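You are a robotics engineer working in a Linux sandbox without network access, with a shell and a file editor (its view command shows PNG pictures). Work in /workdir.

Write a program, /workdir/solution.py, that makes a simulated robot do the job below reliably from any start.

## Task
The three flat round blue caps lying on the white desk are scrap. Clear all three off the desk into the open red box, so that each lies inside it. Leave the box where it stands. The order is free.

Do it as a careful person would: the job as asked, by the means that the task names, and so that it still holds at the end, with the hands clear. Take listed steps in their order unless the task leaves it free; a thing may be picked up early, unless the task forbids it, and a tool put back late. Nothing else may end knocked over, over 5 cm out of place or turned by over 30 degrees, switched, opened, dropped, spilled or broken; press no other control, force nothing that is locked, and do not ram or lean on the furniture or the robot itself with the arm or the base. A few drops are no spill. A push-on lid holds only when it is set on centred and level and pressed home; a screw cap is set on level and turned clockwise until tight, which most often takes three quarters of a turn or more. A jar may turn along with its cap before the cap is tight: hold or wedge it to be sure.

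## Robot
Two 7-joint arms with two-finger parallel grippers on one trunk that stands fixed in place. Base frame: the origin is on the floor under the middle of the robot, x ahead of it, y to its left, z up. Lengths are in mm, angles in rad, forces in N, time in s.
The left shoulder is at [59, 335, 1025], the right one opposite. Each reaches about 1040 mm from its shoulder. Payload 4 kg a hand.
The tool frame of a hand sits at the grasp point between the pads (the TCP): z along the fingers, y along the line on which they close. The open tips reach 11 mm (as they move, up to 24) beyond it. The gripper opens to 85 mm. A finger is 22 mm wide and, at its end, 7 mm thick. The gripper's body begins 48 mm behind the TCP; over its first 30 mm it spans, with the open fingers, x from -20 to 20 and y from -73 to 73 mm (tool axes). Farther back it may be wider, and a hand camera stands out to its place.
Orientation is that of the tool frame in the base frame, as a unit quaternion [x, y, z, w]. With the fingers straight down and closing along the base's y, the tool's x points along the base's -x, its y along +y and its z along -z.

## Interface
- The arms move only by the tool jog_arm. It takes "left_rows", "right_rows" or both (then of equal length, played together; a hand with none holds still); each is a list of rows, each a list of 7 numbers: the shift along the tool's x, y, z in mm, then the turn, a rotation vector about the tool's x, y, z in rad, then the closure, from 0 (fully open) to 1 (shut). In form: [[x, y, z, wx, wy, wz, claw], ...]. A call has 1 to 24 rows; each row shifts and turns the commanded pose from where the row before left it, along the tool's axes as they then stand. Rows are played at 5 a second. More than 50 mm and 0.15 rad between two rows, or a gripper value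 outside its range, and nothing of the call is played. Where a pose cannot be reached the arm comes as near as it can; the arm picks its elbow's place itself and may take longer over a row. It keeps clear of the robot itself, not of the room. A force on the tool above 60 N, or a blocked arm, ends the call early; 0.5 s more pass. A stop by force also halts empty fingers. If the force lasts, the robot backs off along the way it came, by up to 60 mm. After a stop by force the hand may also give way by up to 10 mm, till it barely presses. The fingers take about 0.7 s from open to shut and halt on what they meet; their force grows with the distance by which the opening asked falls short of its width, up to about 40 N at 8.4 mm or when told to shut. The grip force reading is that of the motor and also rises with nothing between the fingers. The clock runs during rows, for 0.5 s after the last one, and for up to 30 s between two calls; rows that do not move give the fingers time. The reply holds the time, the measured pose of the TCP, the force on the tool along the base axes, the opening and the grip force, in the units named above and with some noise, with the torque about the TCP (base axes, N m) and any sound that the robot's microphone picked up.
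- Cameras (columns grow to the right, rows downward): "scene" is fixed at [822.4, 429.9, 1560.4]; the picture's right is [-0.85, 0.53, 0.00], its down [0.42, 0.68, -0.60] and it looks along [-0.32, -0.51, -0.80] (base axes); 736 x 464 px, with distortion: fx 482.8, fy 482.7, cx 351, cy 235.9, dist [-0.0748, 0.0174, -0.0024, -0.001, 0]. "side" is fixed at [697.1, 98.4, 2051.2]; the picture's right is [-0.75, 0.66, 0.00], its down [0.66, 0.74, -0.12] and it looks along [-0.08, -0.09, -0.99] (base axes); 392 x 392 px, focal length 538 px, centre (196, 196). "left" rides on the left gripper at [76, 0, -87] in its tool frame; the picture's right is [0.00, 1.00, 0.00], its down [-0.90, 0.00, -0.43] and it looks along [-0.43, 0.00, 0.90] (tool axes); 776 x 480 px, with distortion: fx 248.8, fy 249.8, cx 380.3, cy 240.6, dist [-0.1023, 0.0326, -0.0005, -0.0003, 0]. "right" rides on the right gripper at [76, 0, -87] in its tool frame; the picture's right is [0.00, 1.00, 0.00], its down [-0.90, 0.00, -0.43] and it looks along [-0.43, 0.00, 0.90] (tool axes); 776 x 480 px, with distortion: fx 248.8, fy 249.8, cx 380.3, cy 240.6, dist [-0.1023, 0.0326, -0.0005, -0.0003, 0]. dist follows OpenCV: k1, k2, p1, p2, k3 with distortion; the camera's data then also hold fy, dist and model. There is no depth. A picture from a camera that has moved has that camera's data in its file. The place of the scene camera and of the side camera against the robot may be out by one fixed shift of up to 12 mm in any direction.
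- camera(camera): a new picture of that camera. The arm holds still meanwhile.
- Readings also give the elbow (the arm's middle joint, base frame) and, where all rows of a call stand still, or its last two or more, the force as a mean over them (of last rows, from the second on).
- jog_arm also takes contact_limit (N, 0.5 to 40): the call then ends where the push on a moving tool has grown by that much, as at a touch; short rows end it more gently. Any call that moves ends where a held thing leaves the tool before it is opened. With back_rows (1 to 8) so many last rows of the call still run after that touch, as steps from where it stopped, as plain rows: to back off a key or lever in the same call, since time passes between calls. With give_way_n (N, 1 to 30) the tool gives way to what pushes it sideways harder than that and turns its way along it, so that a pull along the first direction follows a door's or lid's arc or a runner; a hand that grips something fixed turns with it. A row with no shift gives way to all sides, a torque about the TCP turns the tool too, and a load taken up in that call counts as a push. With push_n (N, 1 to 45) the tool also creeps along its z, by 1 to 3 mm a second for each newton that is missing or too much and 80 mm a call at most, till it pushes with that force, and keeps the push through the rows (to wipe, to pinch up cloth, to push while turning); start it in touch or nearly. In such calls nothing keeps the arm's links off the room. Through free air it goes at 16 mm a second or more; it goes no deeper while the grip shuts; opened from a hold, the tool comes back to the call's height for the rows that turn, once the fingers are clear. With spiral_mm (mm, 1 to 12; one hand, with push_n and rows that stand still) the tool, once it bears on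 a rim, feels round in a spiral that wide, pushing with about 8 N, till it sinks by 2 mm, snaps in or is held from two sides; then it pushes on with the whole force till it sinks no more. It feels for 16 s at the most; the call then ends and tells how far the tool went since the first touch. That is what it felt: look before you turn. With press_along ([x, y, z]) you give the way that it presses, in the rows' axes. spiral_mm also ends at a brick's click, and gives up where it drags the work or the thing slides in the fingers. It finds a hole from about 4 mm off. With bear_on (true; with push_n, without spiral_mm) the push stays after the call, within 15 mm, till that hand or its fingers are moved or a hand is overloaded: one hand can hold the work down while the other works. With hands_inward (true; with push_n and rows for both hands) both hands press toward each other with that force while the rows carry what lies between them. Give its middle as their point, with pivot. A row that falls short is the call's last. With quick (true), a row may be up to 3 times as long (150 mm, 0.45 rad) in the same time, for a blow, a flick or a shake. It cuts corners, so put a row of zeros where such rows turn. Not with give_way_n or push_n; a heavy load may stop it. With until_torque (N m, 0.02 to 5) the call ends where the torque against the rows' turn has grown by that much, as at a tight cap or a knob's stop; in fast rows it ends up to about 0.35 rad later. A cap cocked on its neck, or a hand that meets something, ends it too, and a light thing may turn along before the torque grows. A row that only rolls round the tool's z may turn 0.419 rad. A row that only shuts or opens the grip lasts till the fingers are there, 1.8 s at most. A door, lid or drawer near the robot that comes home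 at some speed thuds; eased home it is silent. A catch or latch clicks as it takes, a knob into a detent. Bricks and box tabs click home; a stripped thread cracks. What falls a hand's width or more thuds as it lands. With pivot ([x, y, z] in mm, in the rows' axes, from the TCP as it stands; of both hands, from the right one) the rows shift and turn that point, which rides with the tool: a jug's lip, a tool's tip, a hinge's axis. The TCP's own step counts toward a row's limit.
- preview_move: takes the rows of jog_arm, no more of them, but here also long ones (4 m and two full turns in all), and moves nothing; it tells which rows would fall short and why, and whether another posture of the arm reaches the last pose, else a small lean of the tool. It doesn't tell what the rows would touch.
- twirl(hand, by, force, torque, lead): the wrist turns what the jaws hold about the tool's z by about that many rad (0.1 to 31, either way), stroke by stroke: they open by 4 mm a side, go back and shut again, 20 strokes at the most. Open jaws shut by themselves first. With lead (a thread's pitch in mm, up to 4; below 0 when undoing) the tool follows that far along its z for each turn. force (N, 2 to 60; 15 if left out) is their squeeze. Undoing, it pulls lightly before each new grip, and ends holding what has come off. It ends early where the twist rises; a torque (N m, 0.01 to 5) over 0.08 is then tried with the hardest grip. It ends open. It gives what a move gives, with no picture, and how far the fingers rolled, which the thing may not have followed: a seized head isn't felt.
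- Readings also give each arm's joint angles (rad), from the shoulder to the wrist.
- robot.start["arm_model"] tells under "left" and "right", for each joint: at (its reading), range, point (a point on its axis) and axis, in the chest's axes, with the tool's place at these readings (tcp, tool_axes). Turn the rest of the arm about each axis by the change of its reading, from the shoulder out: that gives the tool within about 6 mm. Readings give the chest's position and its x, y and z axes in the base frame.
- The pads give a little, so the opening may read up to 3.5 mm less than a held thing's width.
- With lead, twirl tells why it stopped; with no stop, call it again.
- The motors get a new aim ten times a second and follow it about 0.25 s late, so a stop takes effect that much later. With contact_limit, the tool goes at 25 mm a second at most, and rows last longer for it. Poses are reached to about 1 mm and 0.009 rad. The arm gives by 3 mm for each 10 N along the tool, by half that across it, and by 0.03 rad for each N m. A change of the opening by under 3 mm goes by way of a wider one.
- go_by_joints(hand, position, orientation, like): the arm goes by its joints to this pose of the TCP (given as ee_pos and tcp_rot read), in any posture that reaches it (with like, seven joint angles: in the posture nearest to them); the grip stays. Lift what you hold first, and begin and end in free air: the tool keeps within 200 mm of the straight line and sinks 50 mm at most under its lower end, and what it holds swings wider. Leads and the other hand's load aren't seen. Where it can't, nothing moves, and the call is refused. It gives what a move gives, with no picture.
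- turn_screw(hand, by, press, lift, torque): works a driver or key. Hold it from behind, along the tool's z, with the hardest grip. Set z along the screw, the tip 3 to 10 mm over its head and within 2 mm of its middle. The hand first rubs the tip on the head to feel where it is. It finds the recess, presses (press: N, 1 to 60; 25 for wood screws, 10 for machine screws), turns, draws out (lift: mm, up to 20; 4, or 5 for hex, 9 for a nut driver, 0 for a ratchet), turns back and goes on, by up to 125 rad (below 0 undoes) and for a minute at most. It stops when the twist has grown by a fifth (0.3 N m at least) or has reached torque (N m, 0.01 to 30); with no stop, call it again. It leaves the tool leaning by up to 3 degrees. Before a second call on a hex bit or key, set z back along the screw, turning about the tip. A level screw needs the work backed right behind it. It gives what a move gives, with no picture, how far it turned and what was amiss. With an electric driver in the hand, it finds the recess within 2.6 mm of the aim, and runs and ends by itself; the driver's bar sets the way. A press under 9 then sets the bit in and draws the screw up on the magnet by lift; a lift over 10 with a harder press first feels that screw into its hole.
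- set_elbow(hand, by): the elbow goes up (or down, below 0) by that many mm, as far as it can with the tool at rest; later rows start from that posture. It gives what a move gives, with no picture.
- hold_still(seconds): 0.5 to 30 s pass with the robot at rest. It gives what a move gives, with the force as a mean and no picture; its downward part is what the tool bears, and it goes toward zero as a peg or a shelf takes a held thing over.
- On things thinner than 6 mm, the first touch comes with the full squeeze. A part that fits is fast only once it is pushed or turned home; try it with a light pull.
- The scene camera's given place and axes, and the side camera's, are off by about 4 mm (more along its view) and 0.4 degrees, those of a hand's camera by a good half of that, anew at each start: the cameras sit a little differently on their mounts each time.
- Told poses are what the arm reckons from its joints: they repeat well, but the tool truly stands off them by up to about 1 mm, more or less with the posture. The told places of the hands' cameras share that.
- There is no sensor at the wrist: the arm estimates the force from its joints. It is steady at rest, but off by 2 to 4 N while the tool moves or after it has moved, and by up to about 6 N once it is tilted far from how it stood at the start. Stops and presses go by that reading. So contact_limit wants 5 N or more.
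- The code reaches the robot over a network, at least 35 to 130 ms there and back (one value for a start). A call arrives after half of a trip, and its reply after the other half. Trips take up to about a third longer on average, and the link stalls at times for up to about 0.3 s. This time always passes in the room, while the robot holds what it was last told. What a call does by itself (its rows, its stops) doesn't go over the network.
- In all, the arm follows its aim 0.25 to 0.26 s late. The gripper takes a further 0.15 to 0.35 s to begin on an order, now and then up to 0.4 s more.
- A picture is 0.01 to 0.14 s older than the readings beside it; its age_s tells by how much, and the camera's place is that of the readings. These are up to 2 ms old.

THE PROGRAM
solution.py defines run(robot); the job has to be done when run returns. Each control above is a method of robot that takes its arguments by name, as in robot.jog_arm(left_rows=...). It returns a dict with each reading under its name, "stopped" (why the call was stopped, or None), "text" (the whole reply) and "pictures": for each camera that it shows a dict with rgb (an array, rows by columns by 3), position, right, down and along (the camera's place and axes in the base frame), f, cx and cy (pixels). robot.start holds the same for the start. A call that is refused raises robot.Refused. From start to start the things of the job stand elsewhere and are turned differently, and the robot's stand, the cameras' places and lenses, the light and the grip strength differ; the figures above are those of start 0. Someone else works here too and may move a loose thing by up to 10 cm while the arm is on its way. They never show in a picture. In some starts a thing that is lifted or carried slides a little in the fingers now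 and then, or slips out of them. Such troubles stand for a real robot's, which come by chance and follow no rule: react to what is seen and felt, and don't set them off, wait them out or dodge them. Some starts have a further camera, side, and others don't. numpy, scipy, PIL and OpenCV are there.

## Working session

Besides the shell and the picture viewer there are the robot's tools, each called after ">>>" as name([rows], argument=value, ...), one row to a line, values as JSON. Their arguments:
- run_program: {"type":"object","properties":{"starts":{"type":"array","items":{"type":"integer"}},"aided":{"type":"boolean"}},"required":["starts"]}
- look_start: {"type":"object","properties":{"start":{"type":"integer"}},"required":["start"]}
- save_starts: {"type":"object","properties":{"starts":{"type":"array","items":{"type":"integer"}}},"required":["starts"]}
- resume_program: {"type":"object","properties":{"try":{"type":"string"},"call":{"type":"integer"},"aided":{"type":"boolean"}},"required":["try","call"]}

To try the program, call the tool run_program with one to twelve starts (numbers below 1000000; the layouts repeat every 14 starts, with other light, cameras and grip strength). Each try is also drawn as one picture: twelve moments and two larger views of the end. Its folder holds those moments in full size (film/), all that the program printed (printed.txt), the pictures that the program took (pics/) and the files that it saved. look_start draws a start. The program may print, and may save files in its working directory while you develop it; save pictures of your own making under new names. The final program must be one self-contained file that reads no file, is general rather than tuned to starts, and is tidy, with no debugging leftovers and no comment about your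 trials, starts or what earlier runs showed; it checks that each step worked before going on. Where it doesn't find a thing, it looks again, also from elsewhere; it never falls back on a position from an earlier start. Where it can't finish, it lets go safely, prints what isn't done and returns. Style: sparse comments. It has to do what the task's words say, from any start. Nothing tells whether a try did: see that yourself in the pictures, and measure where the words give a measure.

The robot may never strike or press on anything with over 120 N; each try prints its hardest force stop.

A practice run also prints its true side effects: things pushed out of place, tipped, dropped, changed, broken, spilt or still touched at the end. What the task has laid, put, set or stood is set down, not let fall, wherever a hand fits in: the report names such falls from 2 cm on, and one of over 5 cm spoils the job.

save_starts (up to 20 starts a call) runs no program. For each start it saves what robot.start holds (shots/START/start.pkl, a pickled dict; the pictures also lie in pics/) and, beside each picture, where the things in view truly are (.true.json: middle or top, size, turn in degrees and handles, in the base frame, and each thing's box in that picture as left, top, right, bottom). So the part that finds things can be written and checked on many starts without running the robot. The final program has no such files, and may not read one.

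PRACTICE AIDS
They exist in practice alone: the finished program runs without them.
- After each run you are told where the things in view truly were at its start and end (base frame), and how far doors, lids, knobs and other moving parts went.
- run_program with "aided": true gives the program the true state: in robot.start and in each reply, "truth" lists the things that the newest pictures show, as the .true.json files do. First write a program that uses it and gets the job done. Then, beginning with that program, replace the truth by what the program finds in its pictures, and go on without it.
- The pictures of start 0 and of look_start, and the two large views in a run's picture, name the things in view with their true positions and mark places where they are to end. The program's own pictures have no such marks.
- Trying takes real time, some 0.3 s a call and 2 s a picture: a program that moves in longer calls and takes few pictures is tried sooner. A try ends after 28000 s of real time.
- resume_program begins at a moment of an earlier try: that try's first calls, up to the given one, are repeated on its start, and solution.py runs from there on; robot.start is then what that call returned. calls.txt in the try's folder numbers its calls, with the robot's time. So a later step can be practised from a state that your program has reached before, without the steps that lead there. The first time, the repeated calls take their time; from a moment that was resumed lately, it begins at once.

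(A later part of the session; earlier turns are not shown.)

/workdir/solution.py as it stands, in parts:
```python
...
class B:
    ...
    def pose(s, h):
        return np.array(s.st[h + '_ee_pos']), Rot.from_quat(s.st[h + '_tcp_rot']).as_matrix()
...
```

View /workdir/dev/b.png

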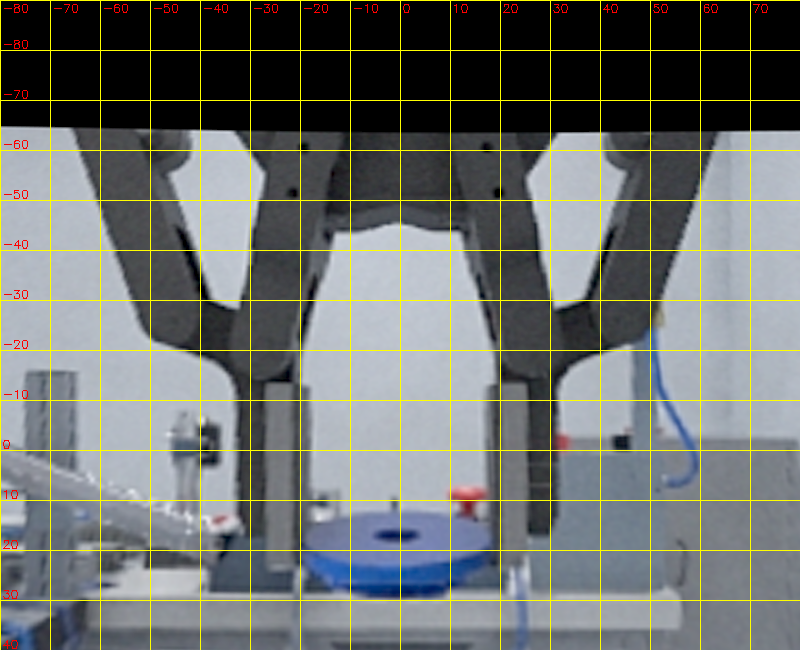

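```bash
cd /workdir; cat > dev/main.py <<'EOF'
"""Clear the three blue caps off the desk into the red box. Lengths in mm, angles in rad."""
from collections import namedtuple
from itertools import product

import cv2
import numpy as np
from scipy.optimize import least_squares
from scipy.spatial.transform import Rotation

CAP_COUNT = 3
CAP_RADIUS, CAP_HEIGHT, FLANGE_HEIGHT = 20.0, 8.0, 6.0
BOX_HALF = np.array([75.0, 45.0])
BOX_HEIGHT, BOX_WALL, BOX_CORNER = 55.0, 3.0, 8.0
USUAL_DESK_HEIGHT = 740.0

FULL_OPENING, PICK_OPENING, RELEASE_OPENING = 85.0, 58.0, 47.0
PAD_HALF = 11.0
CAMERA_IN_TOOL = np.array([76.0, 0.0, -87.0])
FREE_SIGHT = np.radians(28)  # the hand camera sees past the fingers up to this angle from tool z

CARRY_HEIGHT = BOX_HEIGHT + 20.0
WALL_MARGIN = 4.0
LARGEST_DROP = 12.0
MAX_ROUNDS = 14

UP = np.array([0.0, 0.0, 1.0])
SIDES = {"left": 1, "right": -1}

Pose = namedtuple("Pose", "position axes")
Plan = namedtuple("Plan", "cost pose")


class Setback(Exception):
    """A step did not work; the job goes on from a fresh look."""


# Geometry

def norm(vectors):
    return np.linalg.norm(vectors, axis=-1)


def unit(angle):
    return np.stack([np.cos(angle), np.sin(angle)], axis=-1)


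def nearest_turn(angle, reference):
    return reference + (angle - reference + np.pi) % (2 * np.pi) - np.pi


def raised(pose, by):
    return Pose(pose.position + by * UP, pose.axes)


def tool_axes(heading, lean=0.0, roll=0.0):
    """Fingers down with the camera towards heading, then turned about tool y and tool x."""
    c, s = unit(heading)
    upright = np.array([[c, s, 0.0], [s, -c, 0.0], [0.0, 0.0, -1.0]])
    return upright @ Rotation.from_euler("YX", [lean, roll]).as_matrix()


def heading_and_tilt(axes):
    tilt = np.cross(-UP, axes[:, 2])
    tilt = tilt / np.sinc(np.arcsin(norm(tilt)) / np.pi)
    x_axis = Rotation.from_rotvec(-tilt).apply(axes[:, 0])
    return np.arctan2(x_axis[1], x_axis[0]), tilt


def tip_reach(opening):
    """How far the fingertips stand beyond the TCP; they swing on a 57.5 mm link."""
    return np.sqrt(57.5 ** 2 - (opening / 2 - 5.7) ** 2) - 33.0


def hand_outline(opening):
    """Points on the hand's outline in the tool frame."""
    pad, tip = opening / 2, tip_reach(2 * CAP_RADIUS)
    edges = [((PAD_HALF, pad, tip), (PAD_HALF, pad + 7, tip), 2),
             ((0, pad, tip), (0, pad + 7, tip), 2),
             ((PAD_HALF, pad + 13, tip - 6), (13, pad + 31, tip - 46), 10),
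             ((13, pad + 31, tip - 50), (13, 72, -62), 5),
             ((20, pad + 12, tip - 38), (20, pad + 8, -60), 9),
             ((20, pad, tip - 38), (38, 20, -78), 5)]
    quarter = np.vstack([np.linspace(*edge) for edge in edges])
    camera = list(product((50, 75, 100), (-25, 25), (-70,)))
    return np.vstack([quarter * (sx, sy, 1) for sx, sy in product((-1, 1), repeat=2)] + [camera])


def cap_outline():
    """Points on a level cap, from the middle of its flange."""
    ring = unit(np.linspace(0, 2 * np.pi, 16, endpoint=False))
    return np.vstack([np.c_[ring * CAP_RADIUS, np.full(16, -2.0)],
                      np.c_[ring[::2] * 13, np.full(8, -FLANGE_HEIGHT)]])


class Box(namedtuple("Box", "x y yaw foot")):
    @property
    def middle(self):
        return np.array([self.x, self.y])

    @property
    def axes(self):
        return unit(np.array([self.yaw, self.yaw + np.pi / 2]))

    def local(self, points):
        return (points[..., :2] - self.middle) @ self.axes.T

    def distance(self, points):
        """Level distance from the outer wall, negative inside."""
        beyond = np.abs(self.local(points)) - BOX_HALF + BOX_CORNER
        return norm(np.maximum(beyond, 0)) + np.minimum(beyond.max(axis=-1), 0) - BOX_CORNER

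    def holds(self, point):
        return self.distance(point) < 0

    def shift_from(self, other):
        return norm(self.middle - other.middle) + BOX_HALF[0] * abs(np.sin(self.yaw - other.yaw))


# Vision

class View:
    def __init__(self, picture, shift=0.0):
        self.rgb = cv2.GaussianBlur(picture["rgb"].astype(np.float32), (0, 0), 0.6)
        self.origin = np.array(picture["position"], float) + shift
        self.axes = np.array([picture["right"], picture["down"], picture["along"]], float)
        self.lens = np.array([[picture["f"], 0, picture["cx"]],
                              [0, picture.get("fy", picture["f"]), picture["cy"]], [0, 0, 1.0]])
        self.distortion = np.array(picture.get("dist", np.zeros(5)), float)
        r, g, b = self.rgb.transpose(2, 0, 1)
        self.blue = (b > 1.9 * r + 6) & (b > 1.45 * g + 6)
        self.red = (r > 1.45 * g + 6) & (r > 1.3 * b + 6)
        self.green = (g > 1.15 * r + 6) & (g > 1.15 * b + 6)

    def pixels(self, points):
        local = (points.reshape(-1, 3) - self.origin) @ self.axes.T
        local[:, 2] = np.maximum(local[:, 2], 1.0)
        pixels = cv2.projectPoints(local, np.zeros(3), np.zeros(3), self.lens, self.distortion)[0]
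        return pixels.reshape(points.shape[:-1] + (2,))

    def sample(self, image, points, outside=0.0):
        pixels = np.rint(self.pixels(points))
        inside = ((pixels >= 0) & (pixels < image.shape[1::-1])).all(axis=-1)
        column, row = np.moveaxis(pixels * inside[..., None], -1, 0).astype(int)
        return np.where(inside, image[row, column], outside)

    def rays(self, pixels):
        flat = cv2.undistortPointsIter(pixels.reshape(-1, 1, 2).astype(float), self.lens,
                                       self.distortion, None, None, (cv2.TERM_CRITERIA_COUNT, 30, 0))
        rays = np.c_[flat[:, 0], np.ones(len(flat))] @ self.axes
        return rays[rays[:, 2] < -0.2]

    def hits(self, rays, height):
        return self.origin[:2] + rays[:, :2] / rays[:, 2:] * (height - self.origin[2])

    def outlines(self, mask, least_area):
        """Outer contours of the mask in pixels, the largest first."""
        fine = cv2.resize(mask.astype(np.uint8) * 255, None, fx=3, fy=3) > 100
        contours = cv2.findContours(fine.astype(np.uint8), cv2.RETR_EXTERNAL, cv2.CHAIN_APPROX_NONE)[0]
        contours = sorted(contours, key=cv2.contourArea, reverse=True)
        return [((c[::3, 0] - 1) / 3).astype(np.float32) for c in contours
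                if cv2.contourArea(c) > 9 * least_area]


def sectors_covered(offsets, count=24):
    angles = np.arctan2(offsets[:, 1], offsets[:, 0])
    return len(np.unique(np.floor(angles / (2 * np.pi) * count))) / count


def find_caps(view, height):
    """Middles of the cap-sized blue discs at this height; a disc may be half hidden."""
    caps = []
    for outline in view.outlines(view.blue, 25):
        rays = view.rays(outline)
        if len(rays) < 16:
            continue
        edge = view.hits(rays, height)
        along = np.roll(edge, -3, axis=0) - np.roll(edge, 3, axis=0)
        inward = along[:, ::-1] * (1, -1) / np.maximum(norm(along), 1e-6)[:, None]
        inward *= -np.sign(cv2.contourArea(edge.astype(np.float32), oriented=True))
        slack = 1.3 + 0.002 * norm(view.origin - np.append(edge[0], height))
        for _ in range(CAP_COUNT + 1):
            guesses = (edge + CAP_RADIUS * inward)[::len(edge) // 200 + 1]
            offsets = guesses[:, None] - edge
            votes = (abs(norm(offsets) - CAP_RADIUS) < slack) & ((offsets * inward).sum(-1) > 0)
            middle = guesses[votes.sum(axis=1).argmax()]
            near = norm(edge - middle) < CAP_RADIUS + 6
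            middle = least_squares(lambda m: norm(edge[near] - m) - CAP_RADIUS, middle,
                                   loss="cauchy", f_scale=slack / 2).x
            offsets = middle - edge
            facing = (offsets * inward).sum(axis=-1) > 0.8 * norm(offsets)
            on_rim = (abs(norm(offsets) - CAP_RADIUS) < slack) & facing
            if sectors_covered(offsets[on_rim]) > 0.42:
                face = np.c_[middle - 0.6 * offsets[on_rim], np.full(on_rim.sum(), height)]
                if view.sample(view.blue, face).mean() > 0.75 and all(norm(middle - c) > 6 for c in caps):
                    caps.append(middle)
            keep = abs(norm(offsets) - CAP_RADIUS) > slack
            edge, inward = edge[keep], inward[keep]
            if len(edge) < 16:
                break
    return caps


def find_box(view, desk=None):
    """Fit the box to the red silhouette; without a desk height, that is fitted too."""
    outlines = view.outlines(view.red, 150)
    if not outlines:
        return None
    edge = np.vstack([o for o in outlines if cv2.contourArea(o) >= 0.15 * cv2.contourArea(outlines[0])])
    hull = cv2.convexHull(edge)
    convex = np.array([cv2.pointPolygonTest(hull, point.tolist(), True) < 6 for point in edge])
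    in_frame = ((edge > 2) & (edge < np.array(view.red.shape[::-1]) - 3)).all(axis=1)
    rays = view.rays(edge[convex & in_frame]) if (convex & in_frame).any() else []
    if len(rays) < 40:
        return None
    rays = rays[::len(rays) // 250 + 1]
    levels = np.linspace(0, BOX_HEIGHT, 12)[:, None, None]

    def as_box(values):
        return Box(*values) if desk is None else Box(*values[:3], desk)

    def misfit(values):
        box = as_box(values)
        return box.distance(view.hits(rays, box.foot + levels)).min(axis=0)

    foot = USUAL_DESK_HEIGHT if desk is None else desk
    seen = view.hits(rays, foot + BOX_HEIGHT / 2)
    fits = []
    for yaw in np.arange(4) * np.pi / 4:
        values = [*seen.mean(axis=0), yaw] + [foot] * (desk is None)
        for scale in (8.0, 1.0):
            fit = least_squares(misfit, values, loss="cauchy", f_scale=scale, x_scale="jac", max_nfev=40)
            values = fit.x
        fits.append(fit)
    best = min(fits, key=lambda fit: fit.cost)
    box = as_box(best.x)
    matched = abs(best.fun) < 1.5 + 0.002 * norm(view.origin - (box.x, box.y, box.foot))
    spread = sectors_covered(box.local(view.hits(rays[matched], box.foot + BOX_HEIGHT / 2)) / BOX_HALF)
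    return box if matched.mean() > 0.65 and spread > 0.5 else None


def clutter_at(view, points):
    """Whether the hand camera shows something dark or coloured at these places on the desk."""
    grey = view.rgb.mean(axis=2)
    past_fingers = int(view.lens[1, 2] + 15)
    clutter = view.red | view.green | view.blue | (grey < 0.4 * np.percentile(grey[:past_fingers], 80))
    clutter[past_fingers:] = False
    return view.sample(clutter, points)

EOF
cat > dev/t1.py <<'EOF'
import sys,pickle,json,time,numpy as np
sys.path.insert(0,'dev')
from main import *
for i in range(20):
    s=pickle.load(open(f'shots/{i}/start.pkl','rb'))
    T={}
    for c in s['pictures']:
        for th in json.load(open(f'shots/{i}/pics/000_{c}.true.json'))['things']: T[th['name']]=th
    tb=T['reject box']; tc=np.array([t['centre'][:2] for n,t in T.items() if 'cap' in n])
    for c,p in s['pictures'].items():
        t0=time.time(); v=View(p); b=find_box(v); t1=time.time()
        caps=find_caps(v,(b.foot if b else 760)+6)
        be=None if b is None else np.round([b.x-tb['centre'][0],b.y-tb['centre'][1],(np.degrees(b.yaw)-tb['yaw']+90)%180-90,b.foot-760],1).tolist()
        print(i,c,be,[round(float(norm(tc-k).min()),1) for k in caps],f'{t1-t0:.2f} {time.time()-t1:.2f}')
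EOF
python3 dev/t1.py
```

```text
0 scene [5.4, -18.2, 0.5, -13.2] [14.6, 21.7, 21.8] 0.18 0.03
0 right None [2.8, 4.3, 6.8] 0.18 0.11
0 left None [2.3, 2.3, 1193.1, 1207.1, 1178.0, 2.7, 1166.8] 0.23 0.08
0 side None [6.0, 6.5, 6.6] 0.08 0.01
1 scene [-12.1, -14.2, -0.2, -30.6] [19.7, 20.4, 22.9] 0.10 0.01
1 right [17.2, 9.8, -0.2, -18.0] [10.6, 12.2, 17.5] 0.11 0.13
1 left [16.5, -3.9, 1.0, -20.2] [9.5, 1120.1, 18.1, 1344.9, 1325.1, 1352.2] 0.19 0.09
1 side [6.9, 6.5, -0.3, -22.5] [7.3, 3.4, 7.6] 0.15 0.01
2 scene [-11.2, -9.2, 0.2, -6.2] [13.1, 16.3, 19.1] 0.12 0.02
2 right [33.8, 10.5, -1.8, -39.4] [11.6, 37.3, 26.0] 0.17 0.09
2 left None [1.9, 3.0, 977.9, 2.4, 1171.5] 0.31 0.10
2 side [12.7, 0.2, -0.1, -5.8] [11.0, 12.6, 10.7] 0.11 0.01
3 scene [-12.8, -9.8, -0.2, -10.2] [14.1, 16.0, 20.6] 0.15 0.02
3 right [16.7, 5.2, 0.2, -19.4] [544.7, 685.0, 7.3, 9.7, 1126.0, 17.1] 0.19 0.12
3 left None [3.4, 3.9, 3.1, 1227.5, 1241.6, 1205.0, 1196.6, 1228.3] 0.37 0.15
3 side [5.6, 1.3, -0.1, -20.1] [2.6, 1.0, 7.4] 0.20 0.02
4 scene [-8.4, -12.4, -0.1, -8.4] [8.3, 14.4, 16.4] 0.11 0.04
4 right [7.8, 10.7, -0.3, -20.3] [467.6, 439.6, 602.0, 5.6, 10.4, 19.0, 651.6] 0.17 0.09
4 left [11.3, -12.2, -0.1, -23.2] [15.9, 988.2, 20.1, 17.5, 1219.9, 1189.4, 1209.4] 0.17 0.13
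4 side [-0.7, 6.0, -0.7, -17.9] [3.5, 5.2, 8.1] 0.15 0.05
5 scene [-9.2, -9.1, 0.1, -17.6] [9.5, 15.0, 15.4] 0.14 0.01
5 right [16.6, -3.0, -0.0, -18.4] [6.4, 7.1, 15.8] 0.18 0.14
5 left None [4.3, 4.4, 4.8, 1112.4, 1084.8, 1080.7] 0.44 0.12
5 side [-2.7, 1.4, 0.0, -15.6] [6.0, 6.5, 6.9] 0.09 0.03
6 scene [-10.4, 2.9, 0.7, -19.1] [560.7, 12.0, 14.1, 16.9] 0.13 0.12
6 right [23.8, 10.4, -0.2, -22.9] [19.8, 15.5, 20.8, 595.9] 0.27 0.10
6 left None [910.3, 1042.2, 4.6, 5.9, 9.7, 1239.9, 1252.1, 1215.7, 1235.8] 0.38 0.12
6 side [7.7, -4.2, -0.2, -4.6] [7.4, 6.8, 5.8] 0.09 0.01
7 scene [-14.6, 4.7, -0.2, -15.7] [16.5, 14.9, 19.0] 0.14 0.10
7 right None [2.9, 4.2, 3.2] 0.25 0.12
7 left None [1.9, 2.4, 1.2, 1173.5, 1151.6, 1176.4, 820.2] 0.28 0.17
7 side [6.0, -8.7, 0.8, -22.1] [6.3, 6.8, 14.6] 0.13 0.01
8 scene [-20.4, -15.7, 0.4, -6.4] [28.4, 30.4, 30.5] 0.13 0.02
8 right [40.0, 13.1, 0.0, -43.0] [1063.9, 1219.3, 560.6, 684.3, 24.5, 33.1, 39.4, 23.0] 0.25 0.14
8 left None [1.8, 2.1, 1127.0, 1141.6, 2.3, 1171.1, 1159.0, 1145.2, 1211.4, 1171.7] 0.27 0.14
8 side None [414.8, 2.8, 3.1, 3.1] 0.16 0.03
9 scene [-5.6, -1.1, -0.7, -11.5] [7.4, 7.5, 8.0] 0.16 0.02
9 right None [513.4, 513.6, 666.3, 0.9, 3.5, 0.9] 0.14 0.11
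9 left [13.8, -11.6, 1.2, -15.7] [4.3, 11.3, 1200.8, 1218.1, 18.6, 1238.1, 1252.6, 1227.3, 1256.5, 827.7] 0.21 0.12
9 side [16.6, 3.5, -0.3, -25.1] [14.0, 10.7, 14.3] 0.29 0.02
10 scene [-8.2, 6.6, 0.1, -8.3] [12.9, 12.8, 425.8, 12.8, 376.9, 956.7] 0.22 0.12
10 right [12.0, 21.8, 0.2, -23.8] [537.4, 691.2, 525.1, 6.1, 13.3, 31.3, 760.3, 765.6] 0.12 0.10
10 left None [1.1, 1.0, 2.0, 1159.0, 1179.7, 1222.1, 1184.5] 0.33 0.12
10 side [-1.8, 4.2, 0.3, -21.2] [6.8, 7.7, 10.5] 0.14 0.04
11 scene [-7.6, 13.3, -0.3, -22.2] [14.3, 17.5, 18.3] 0.11 0.07
11 right None [911.5, 1044.3, 593.1, 0.6, 1.1, 1.2] 0.19 0.08
11 left None [1.4, 1.8, 3.2, 1181.7, 1162.0, 1195.0, 1209.2, 1175.5] 0.26 0.13
11 side [13.6, 6.4, 0.2, -17.9] [12.7, 13.8, 11.2] 0.17 0.01
12 scene [-11.1, -4.4, 0.9, -13.5] [11.9, 15.1, 15.4] 0.34 0.03
12 right None [1192.0, 1030.3, 521.2, 528.8, 660.4, 5.7, 4.8, 6.1] 0.24 0.15
12 left None [472.1, 0.6, 1.6, 1223.0, 1204.6, 1238.6, 1254.7, 1224.7, 1286.3, 742.9] 0.60 0.22
12 side [-6.1, 12.5, 0.6, -14.6] [10.3, 9.6, 14.1] 0.10 0.02
13 scene [-1.9, -19.2, 0.5, -15.7] [15.0, 22.7, 23.3] 0.19 0.02
13 right [10.1, 7.7, -0.5, -10.3] [500.6, 3.4, 1197.9, 12.7, 6.1] 0.29 0.17
13 left None [3.7, 4.3, 1106.8, 5.6, 1173.4, 1161.4, 1139.5] 0.40 0.11
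13 side [-3.6, 0.2, -0.2, -9.4] [4.5, 5.3, 5.0] 0.12 0.01
14 scene [1.5, 8.8, 0.1, -5.5] [7.6, 10.6, 8.2] 0.19 0.08
14 right [40.4, 13.8, -1.7, -40.3] [23.6, 36.2, 43.4] 0.19 0.10
14 left [17.4, -10.3, 1.8, -19.3] [851.8, 986.5, 18.4, 1207.3, 1222.0, 14.9, 1181.2, 1181.4, 1201.2] 0.26 0.13
14 side [5.8, 6.3, -0.3, -13.6] [5.6, 4.3, 9.1] 0.09 0.02
15 scene [-9.8, -17.5, -0.6, -18.3] [24.4, 19.0, 26.9] 0.14 0.01
15 right [9.6, 9.7, -0.3, -11.0] [8.7, 5.3, 8.5] 0.17 0.10
15 left [13.0, -10.3, -0.5, -13.7] [507.6, 7.7, 20.3, 1371.7] 0.20 0.11
15 side [3.4, -3.8, -0.6, -10.8] [7.4, 6.8, 3.1] 0.10 0.01
16 scene [7.0, -9.0, 0.8, -13.9] [5.7, 13.9, 12.1] 0.17 0.01
16 right [27.8, 21.6, -0.7, -28.7] [534.1, 11.4, 30.6, 36.7, 23.0, 759.6, 752.3] 0.26 0.14
16 left None [5.0, 5.0, 1134.9, 1176.7, 1163.3, 6.4, 1140.0, 1162.5] 0.52 0.12
16 side [2.7, 12.0, 0.5, -12.3] [8.8, 9.2, 14.8] 0.10 0.04
17 scene None [11.6, 13.6, 15.7] 0.18 0.02
17 right [29.2, 6.7, -0.2, -32.3] [723.0, 558.7, 13.9, 15.9, 26.9, 791.7] 0.24 0.12
17 left None [5.5, 5.8, 5.3, 1185.4, 1198.0, 1164.7, 1167.0, 1191.6] 0.53 0.15
17 side [2.2, -3.7, -0.3, -30.0] [2.3, 2.9, 5.5] 0.15 0.01
18 scene [-10.1, 16.6, -0.7, -22.1] [491.4, 448.7, 12.6, 17.9, 19.4, 1179.1, 1155.9, 1197.0] 0.21 0.14
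18 right None [3.1, 4.1] 0.28 0.13
18 left None [946.5, 2.9, 2.3, 0.5, 1115.2, 1166.0, 1133.0] 0.55 0.16
18 side [1.4, -10.6, 0.2, -14.1] [8.5, 12.2, 12.2] 0.19 0.01
19 scene [-6.3, -1.3, -0.3, -10.2] [8.5, 9.1, 9.0] 0.17 0.01
19 right [14.1, 5.4, -1.6, -7.6] [452.1, 429.7, 589.8, 8.0, 9.8, 17.0] 0.23 0.08
19 left [18.1, -23.9, -0.5, -24.3] [15.6, 22.7, 1169.7, 1184.8, 15.7, 1198.4, 1216.5, 1178.6, 1166.2, 521.6, 1200.4, 810.2] 0.22 0.16
19 side [9.4, 2.2, -0.1, -19.8] [5.3, 5.2, 9.9] 0.14 0.01
```

```bash
cd /workdir; cat > dev/t2.py <<'EOF'
import sys,pickle,json,time,numpy as np
sys.path.insert(0,'dev')
from main import *
ims=[]
for n,c in [('p01_left','left'),('p03_left','left'),('p06_left','left'),('p09_right','right')]:
    p=pickle.load(open(f'runs/002_start0/{n}.pkl','rb'))['pictures'][c]
    v=View(p); print(n,find_box(v),find_box(v,760),np.round(find_caps(v,766),1).tolist())
    S=3
    im=cv2.resize(p['rgb'][:,:,::-1].copy(),None,fx=S,fy=S,interpolation=cv2.INTER_CUBIC)
    o=v.outlines(v.red,150)[0]
    for q in o: cv2.circle(im,tuple(np.rint(q*S+1).astype(int).tolist()),0,(0,255,255),-1)
    pts=[]
    for k,(sx,sy) in enumerate([(1,1),(-1,1),(-1,-1),(1,-1)]):
        for a in np.linspace(0,np.pi/2,6): pts.append(np.array([sx*37,sy*67])+8*unit(a+k*np.pi/2))
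    pts=np.array(pts)+[770,50]
    pts=np.vstack([np.linspace(pts[i],pts[(i+1)%24],8) for i in range(24)])
    for z in (760,815):
        px=v.pixels(np.c_[pts,np.full(len(pts),z)])
        cv2.polylines(im,[np.rint(px*S+1).astype(np.int32)],True,(0,255,0),1)
    x0,y0=np.maximum(o.min(0)*S-20,0).astype(int)
    crop=im[y0:y0+(400 if len(ims) in(0,3) else 800),x0:x0+780]; pad=np.zeros((800,780,3),np.uint8); pad[:crop.shape[0],:crop.shape[1]]=crop; ims.append(pad)
cv2.imwrite('dev/a.png',np.hstack([np.vstack([ims[0][:400],ims[3][:400]]),ims[1]]))
EOF
python3 dev/t2.py
```

```text
p01_left Box(x=np.float64(771.3406692722173), y=np.float64(48.59587584867769), yaw=np.float64(1.5633239992820924), foot=np.float64(759.9766305951284)) Box(x=np.float64(771.3389851102074), y=np.float64(48.59593277278086), yaw=np.float64(1.563313032588346), foot=760) [[777.5, -96.5], [743.8, 163.7]]
p03_left Box(x=np.float64(773.5524505354543), y=np.float64(52.44127135523838), yaw=np.float64(1.5797841043969683), foot=np.float64(758.2779542052143)) Box(x=np.float64(772.2633102408638), y=np.float64(50.25511470941325), yaw=np.float64(1.5707376823613581), foot=760) [[778.6, -94.7], [630.9, -83.5]]
p06_left None Box(x=np.float64(772.2000201248494), y=np.float64(49.841740218612124), yaw=np.float64(1.5714079637416465), foot=760) [[778.6, -94.7]]
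p09_right Box(x=np.float64(779.7498258367943), y=np.float64(56.186206090381916), yaw=np.float64(1.5730581089880742), foot=np.float64(754.1533532982004)) None [[779.3, -95.3]]
```

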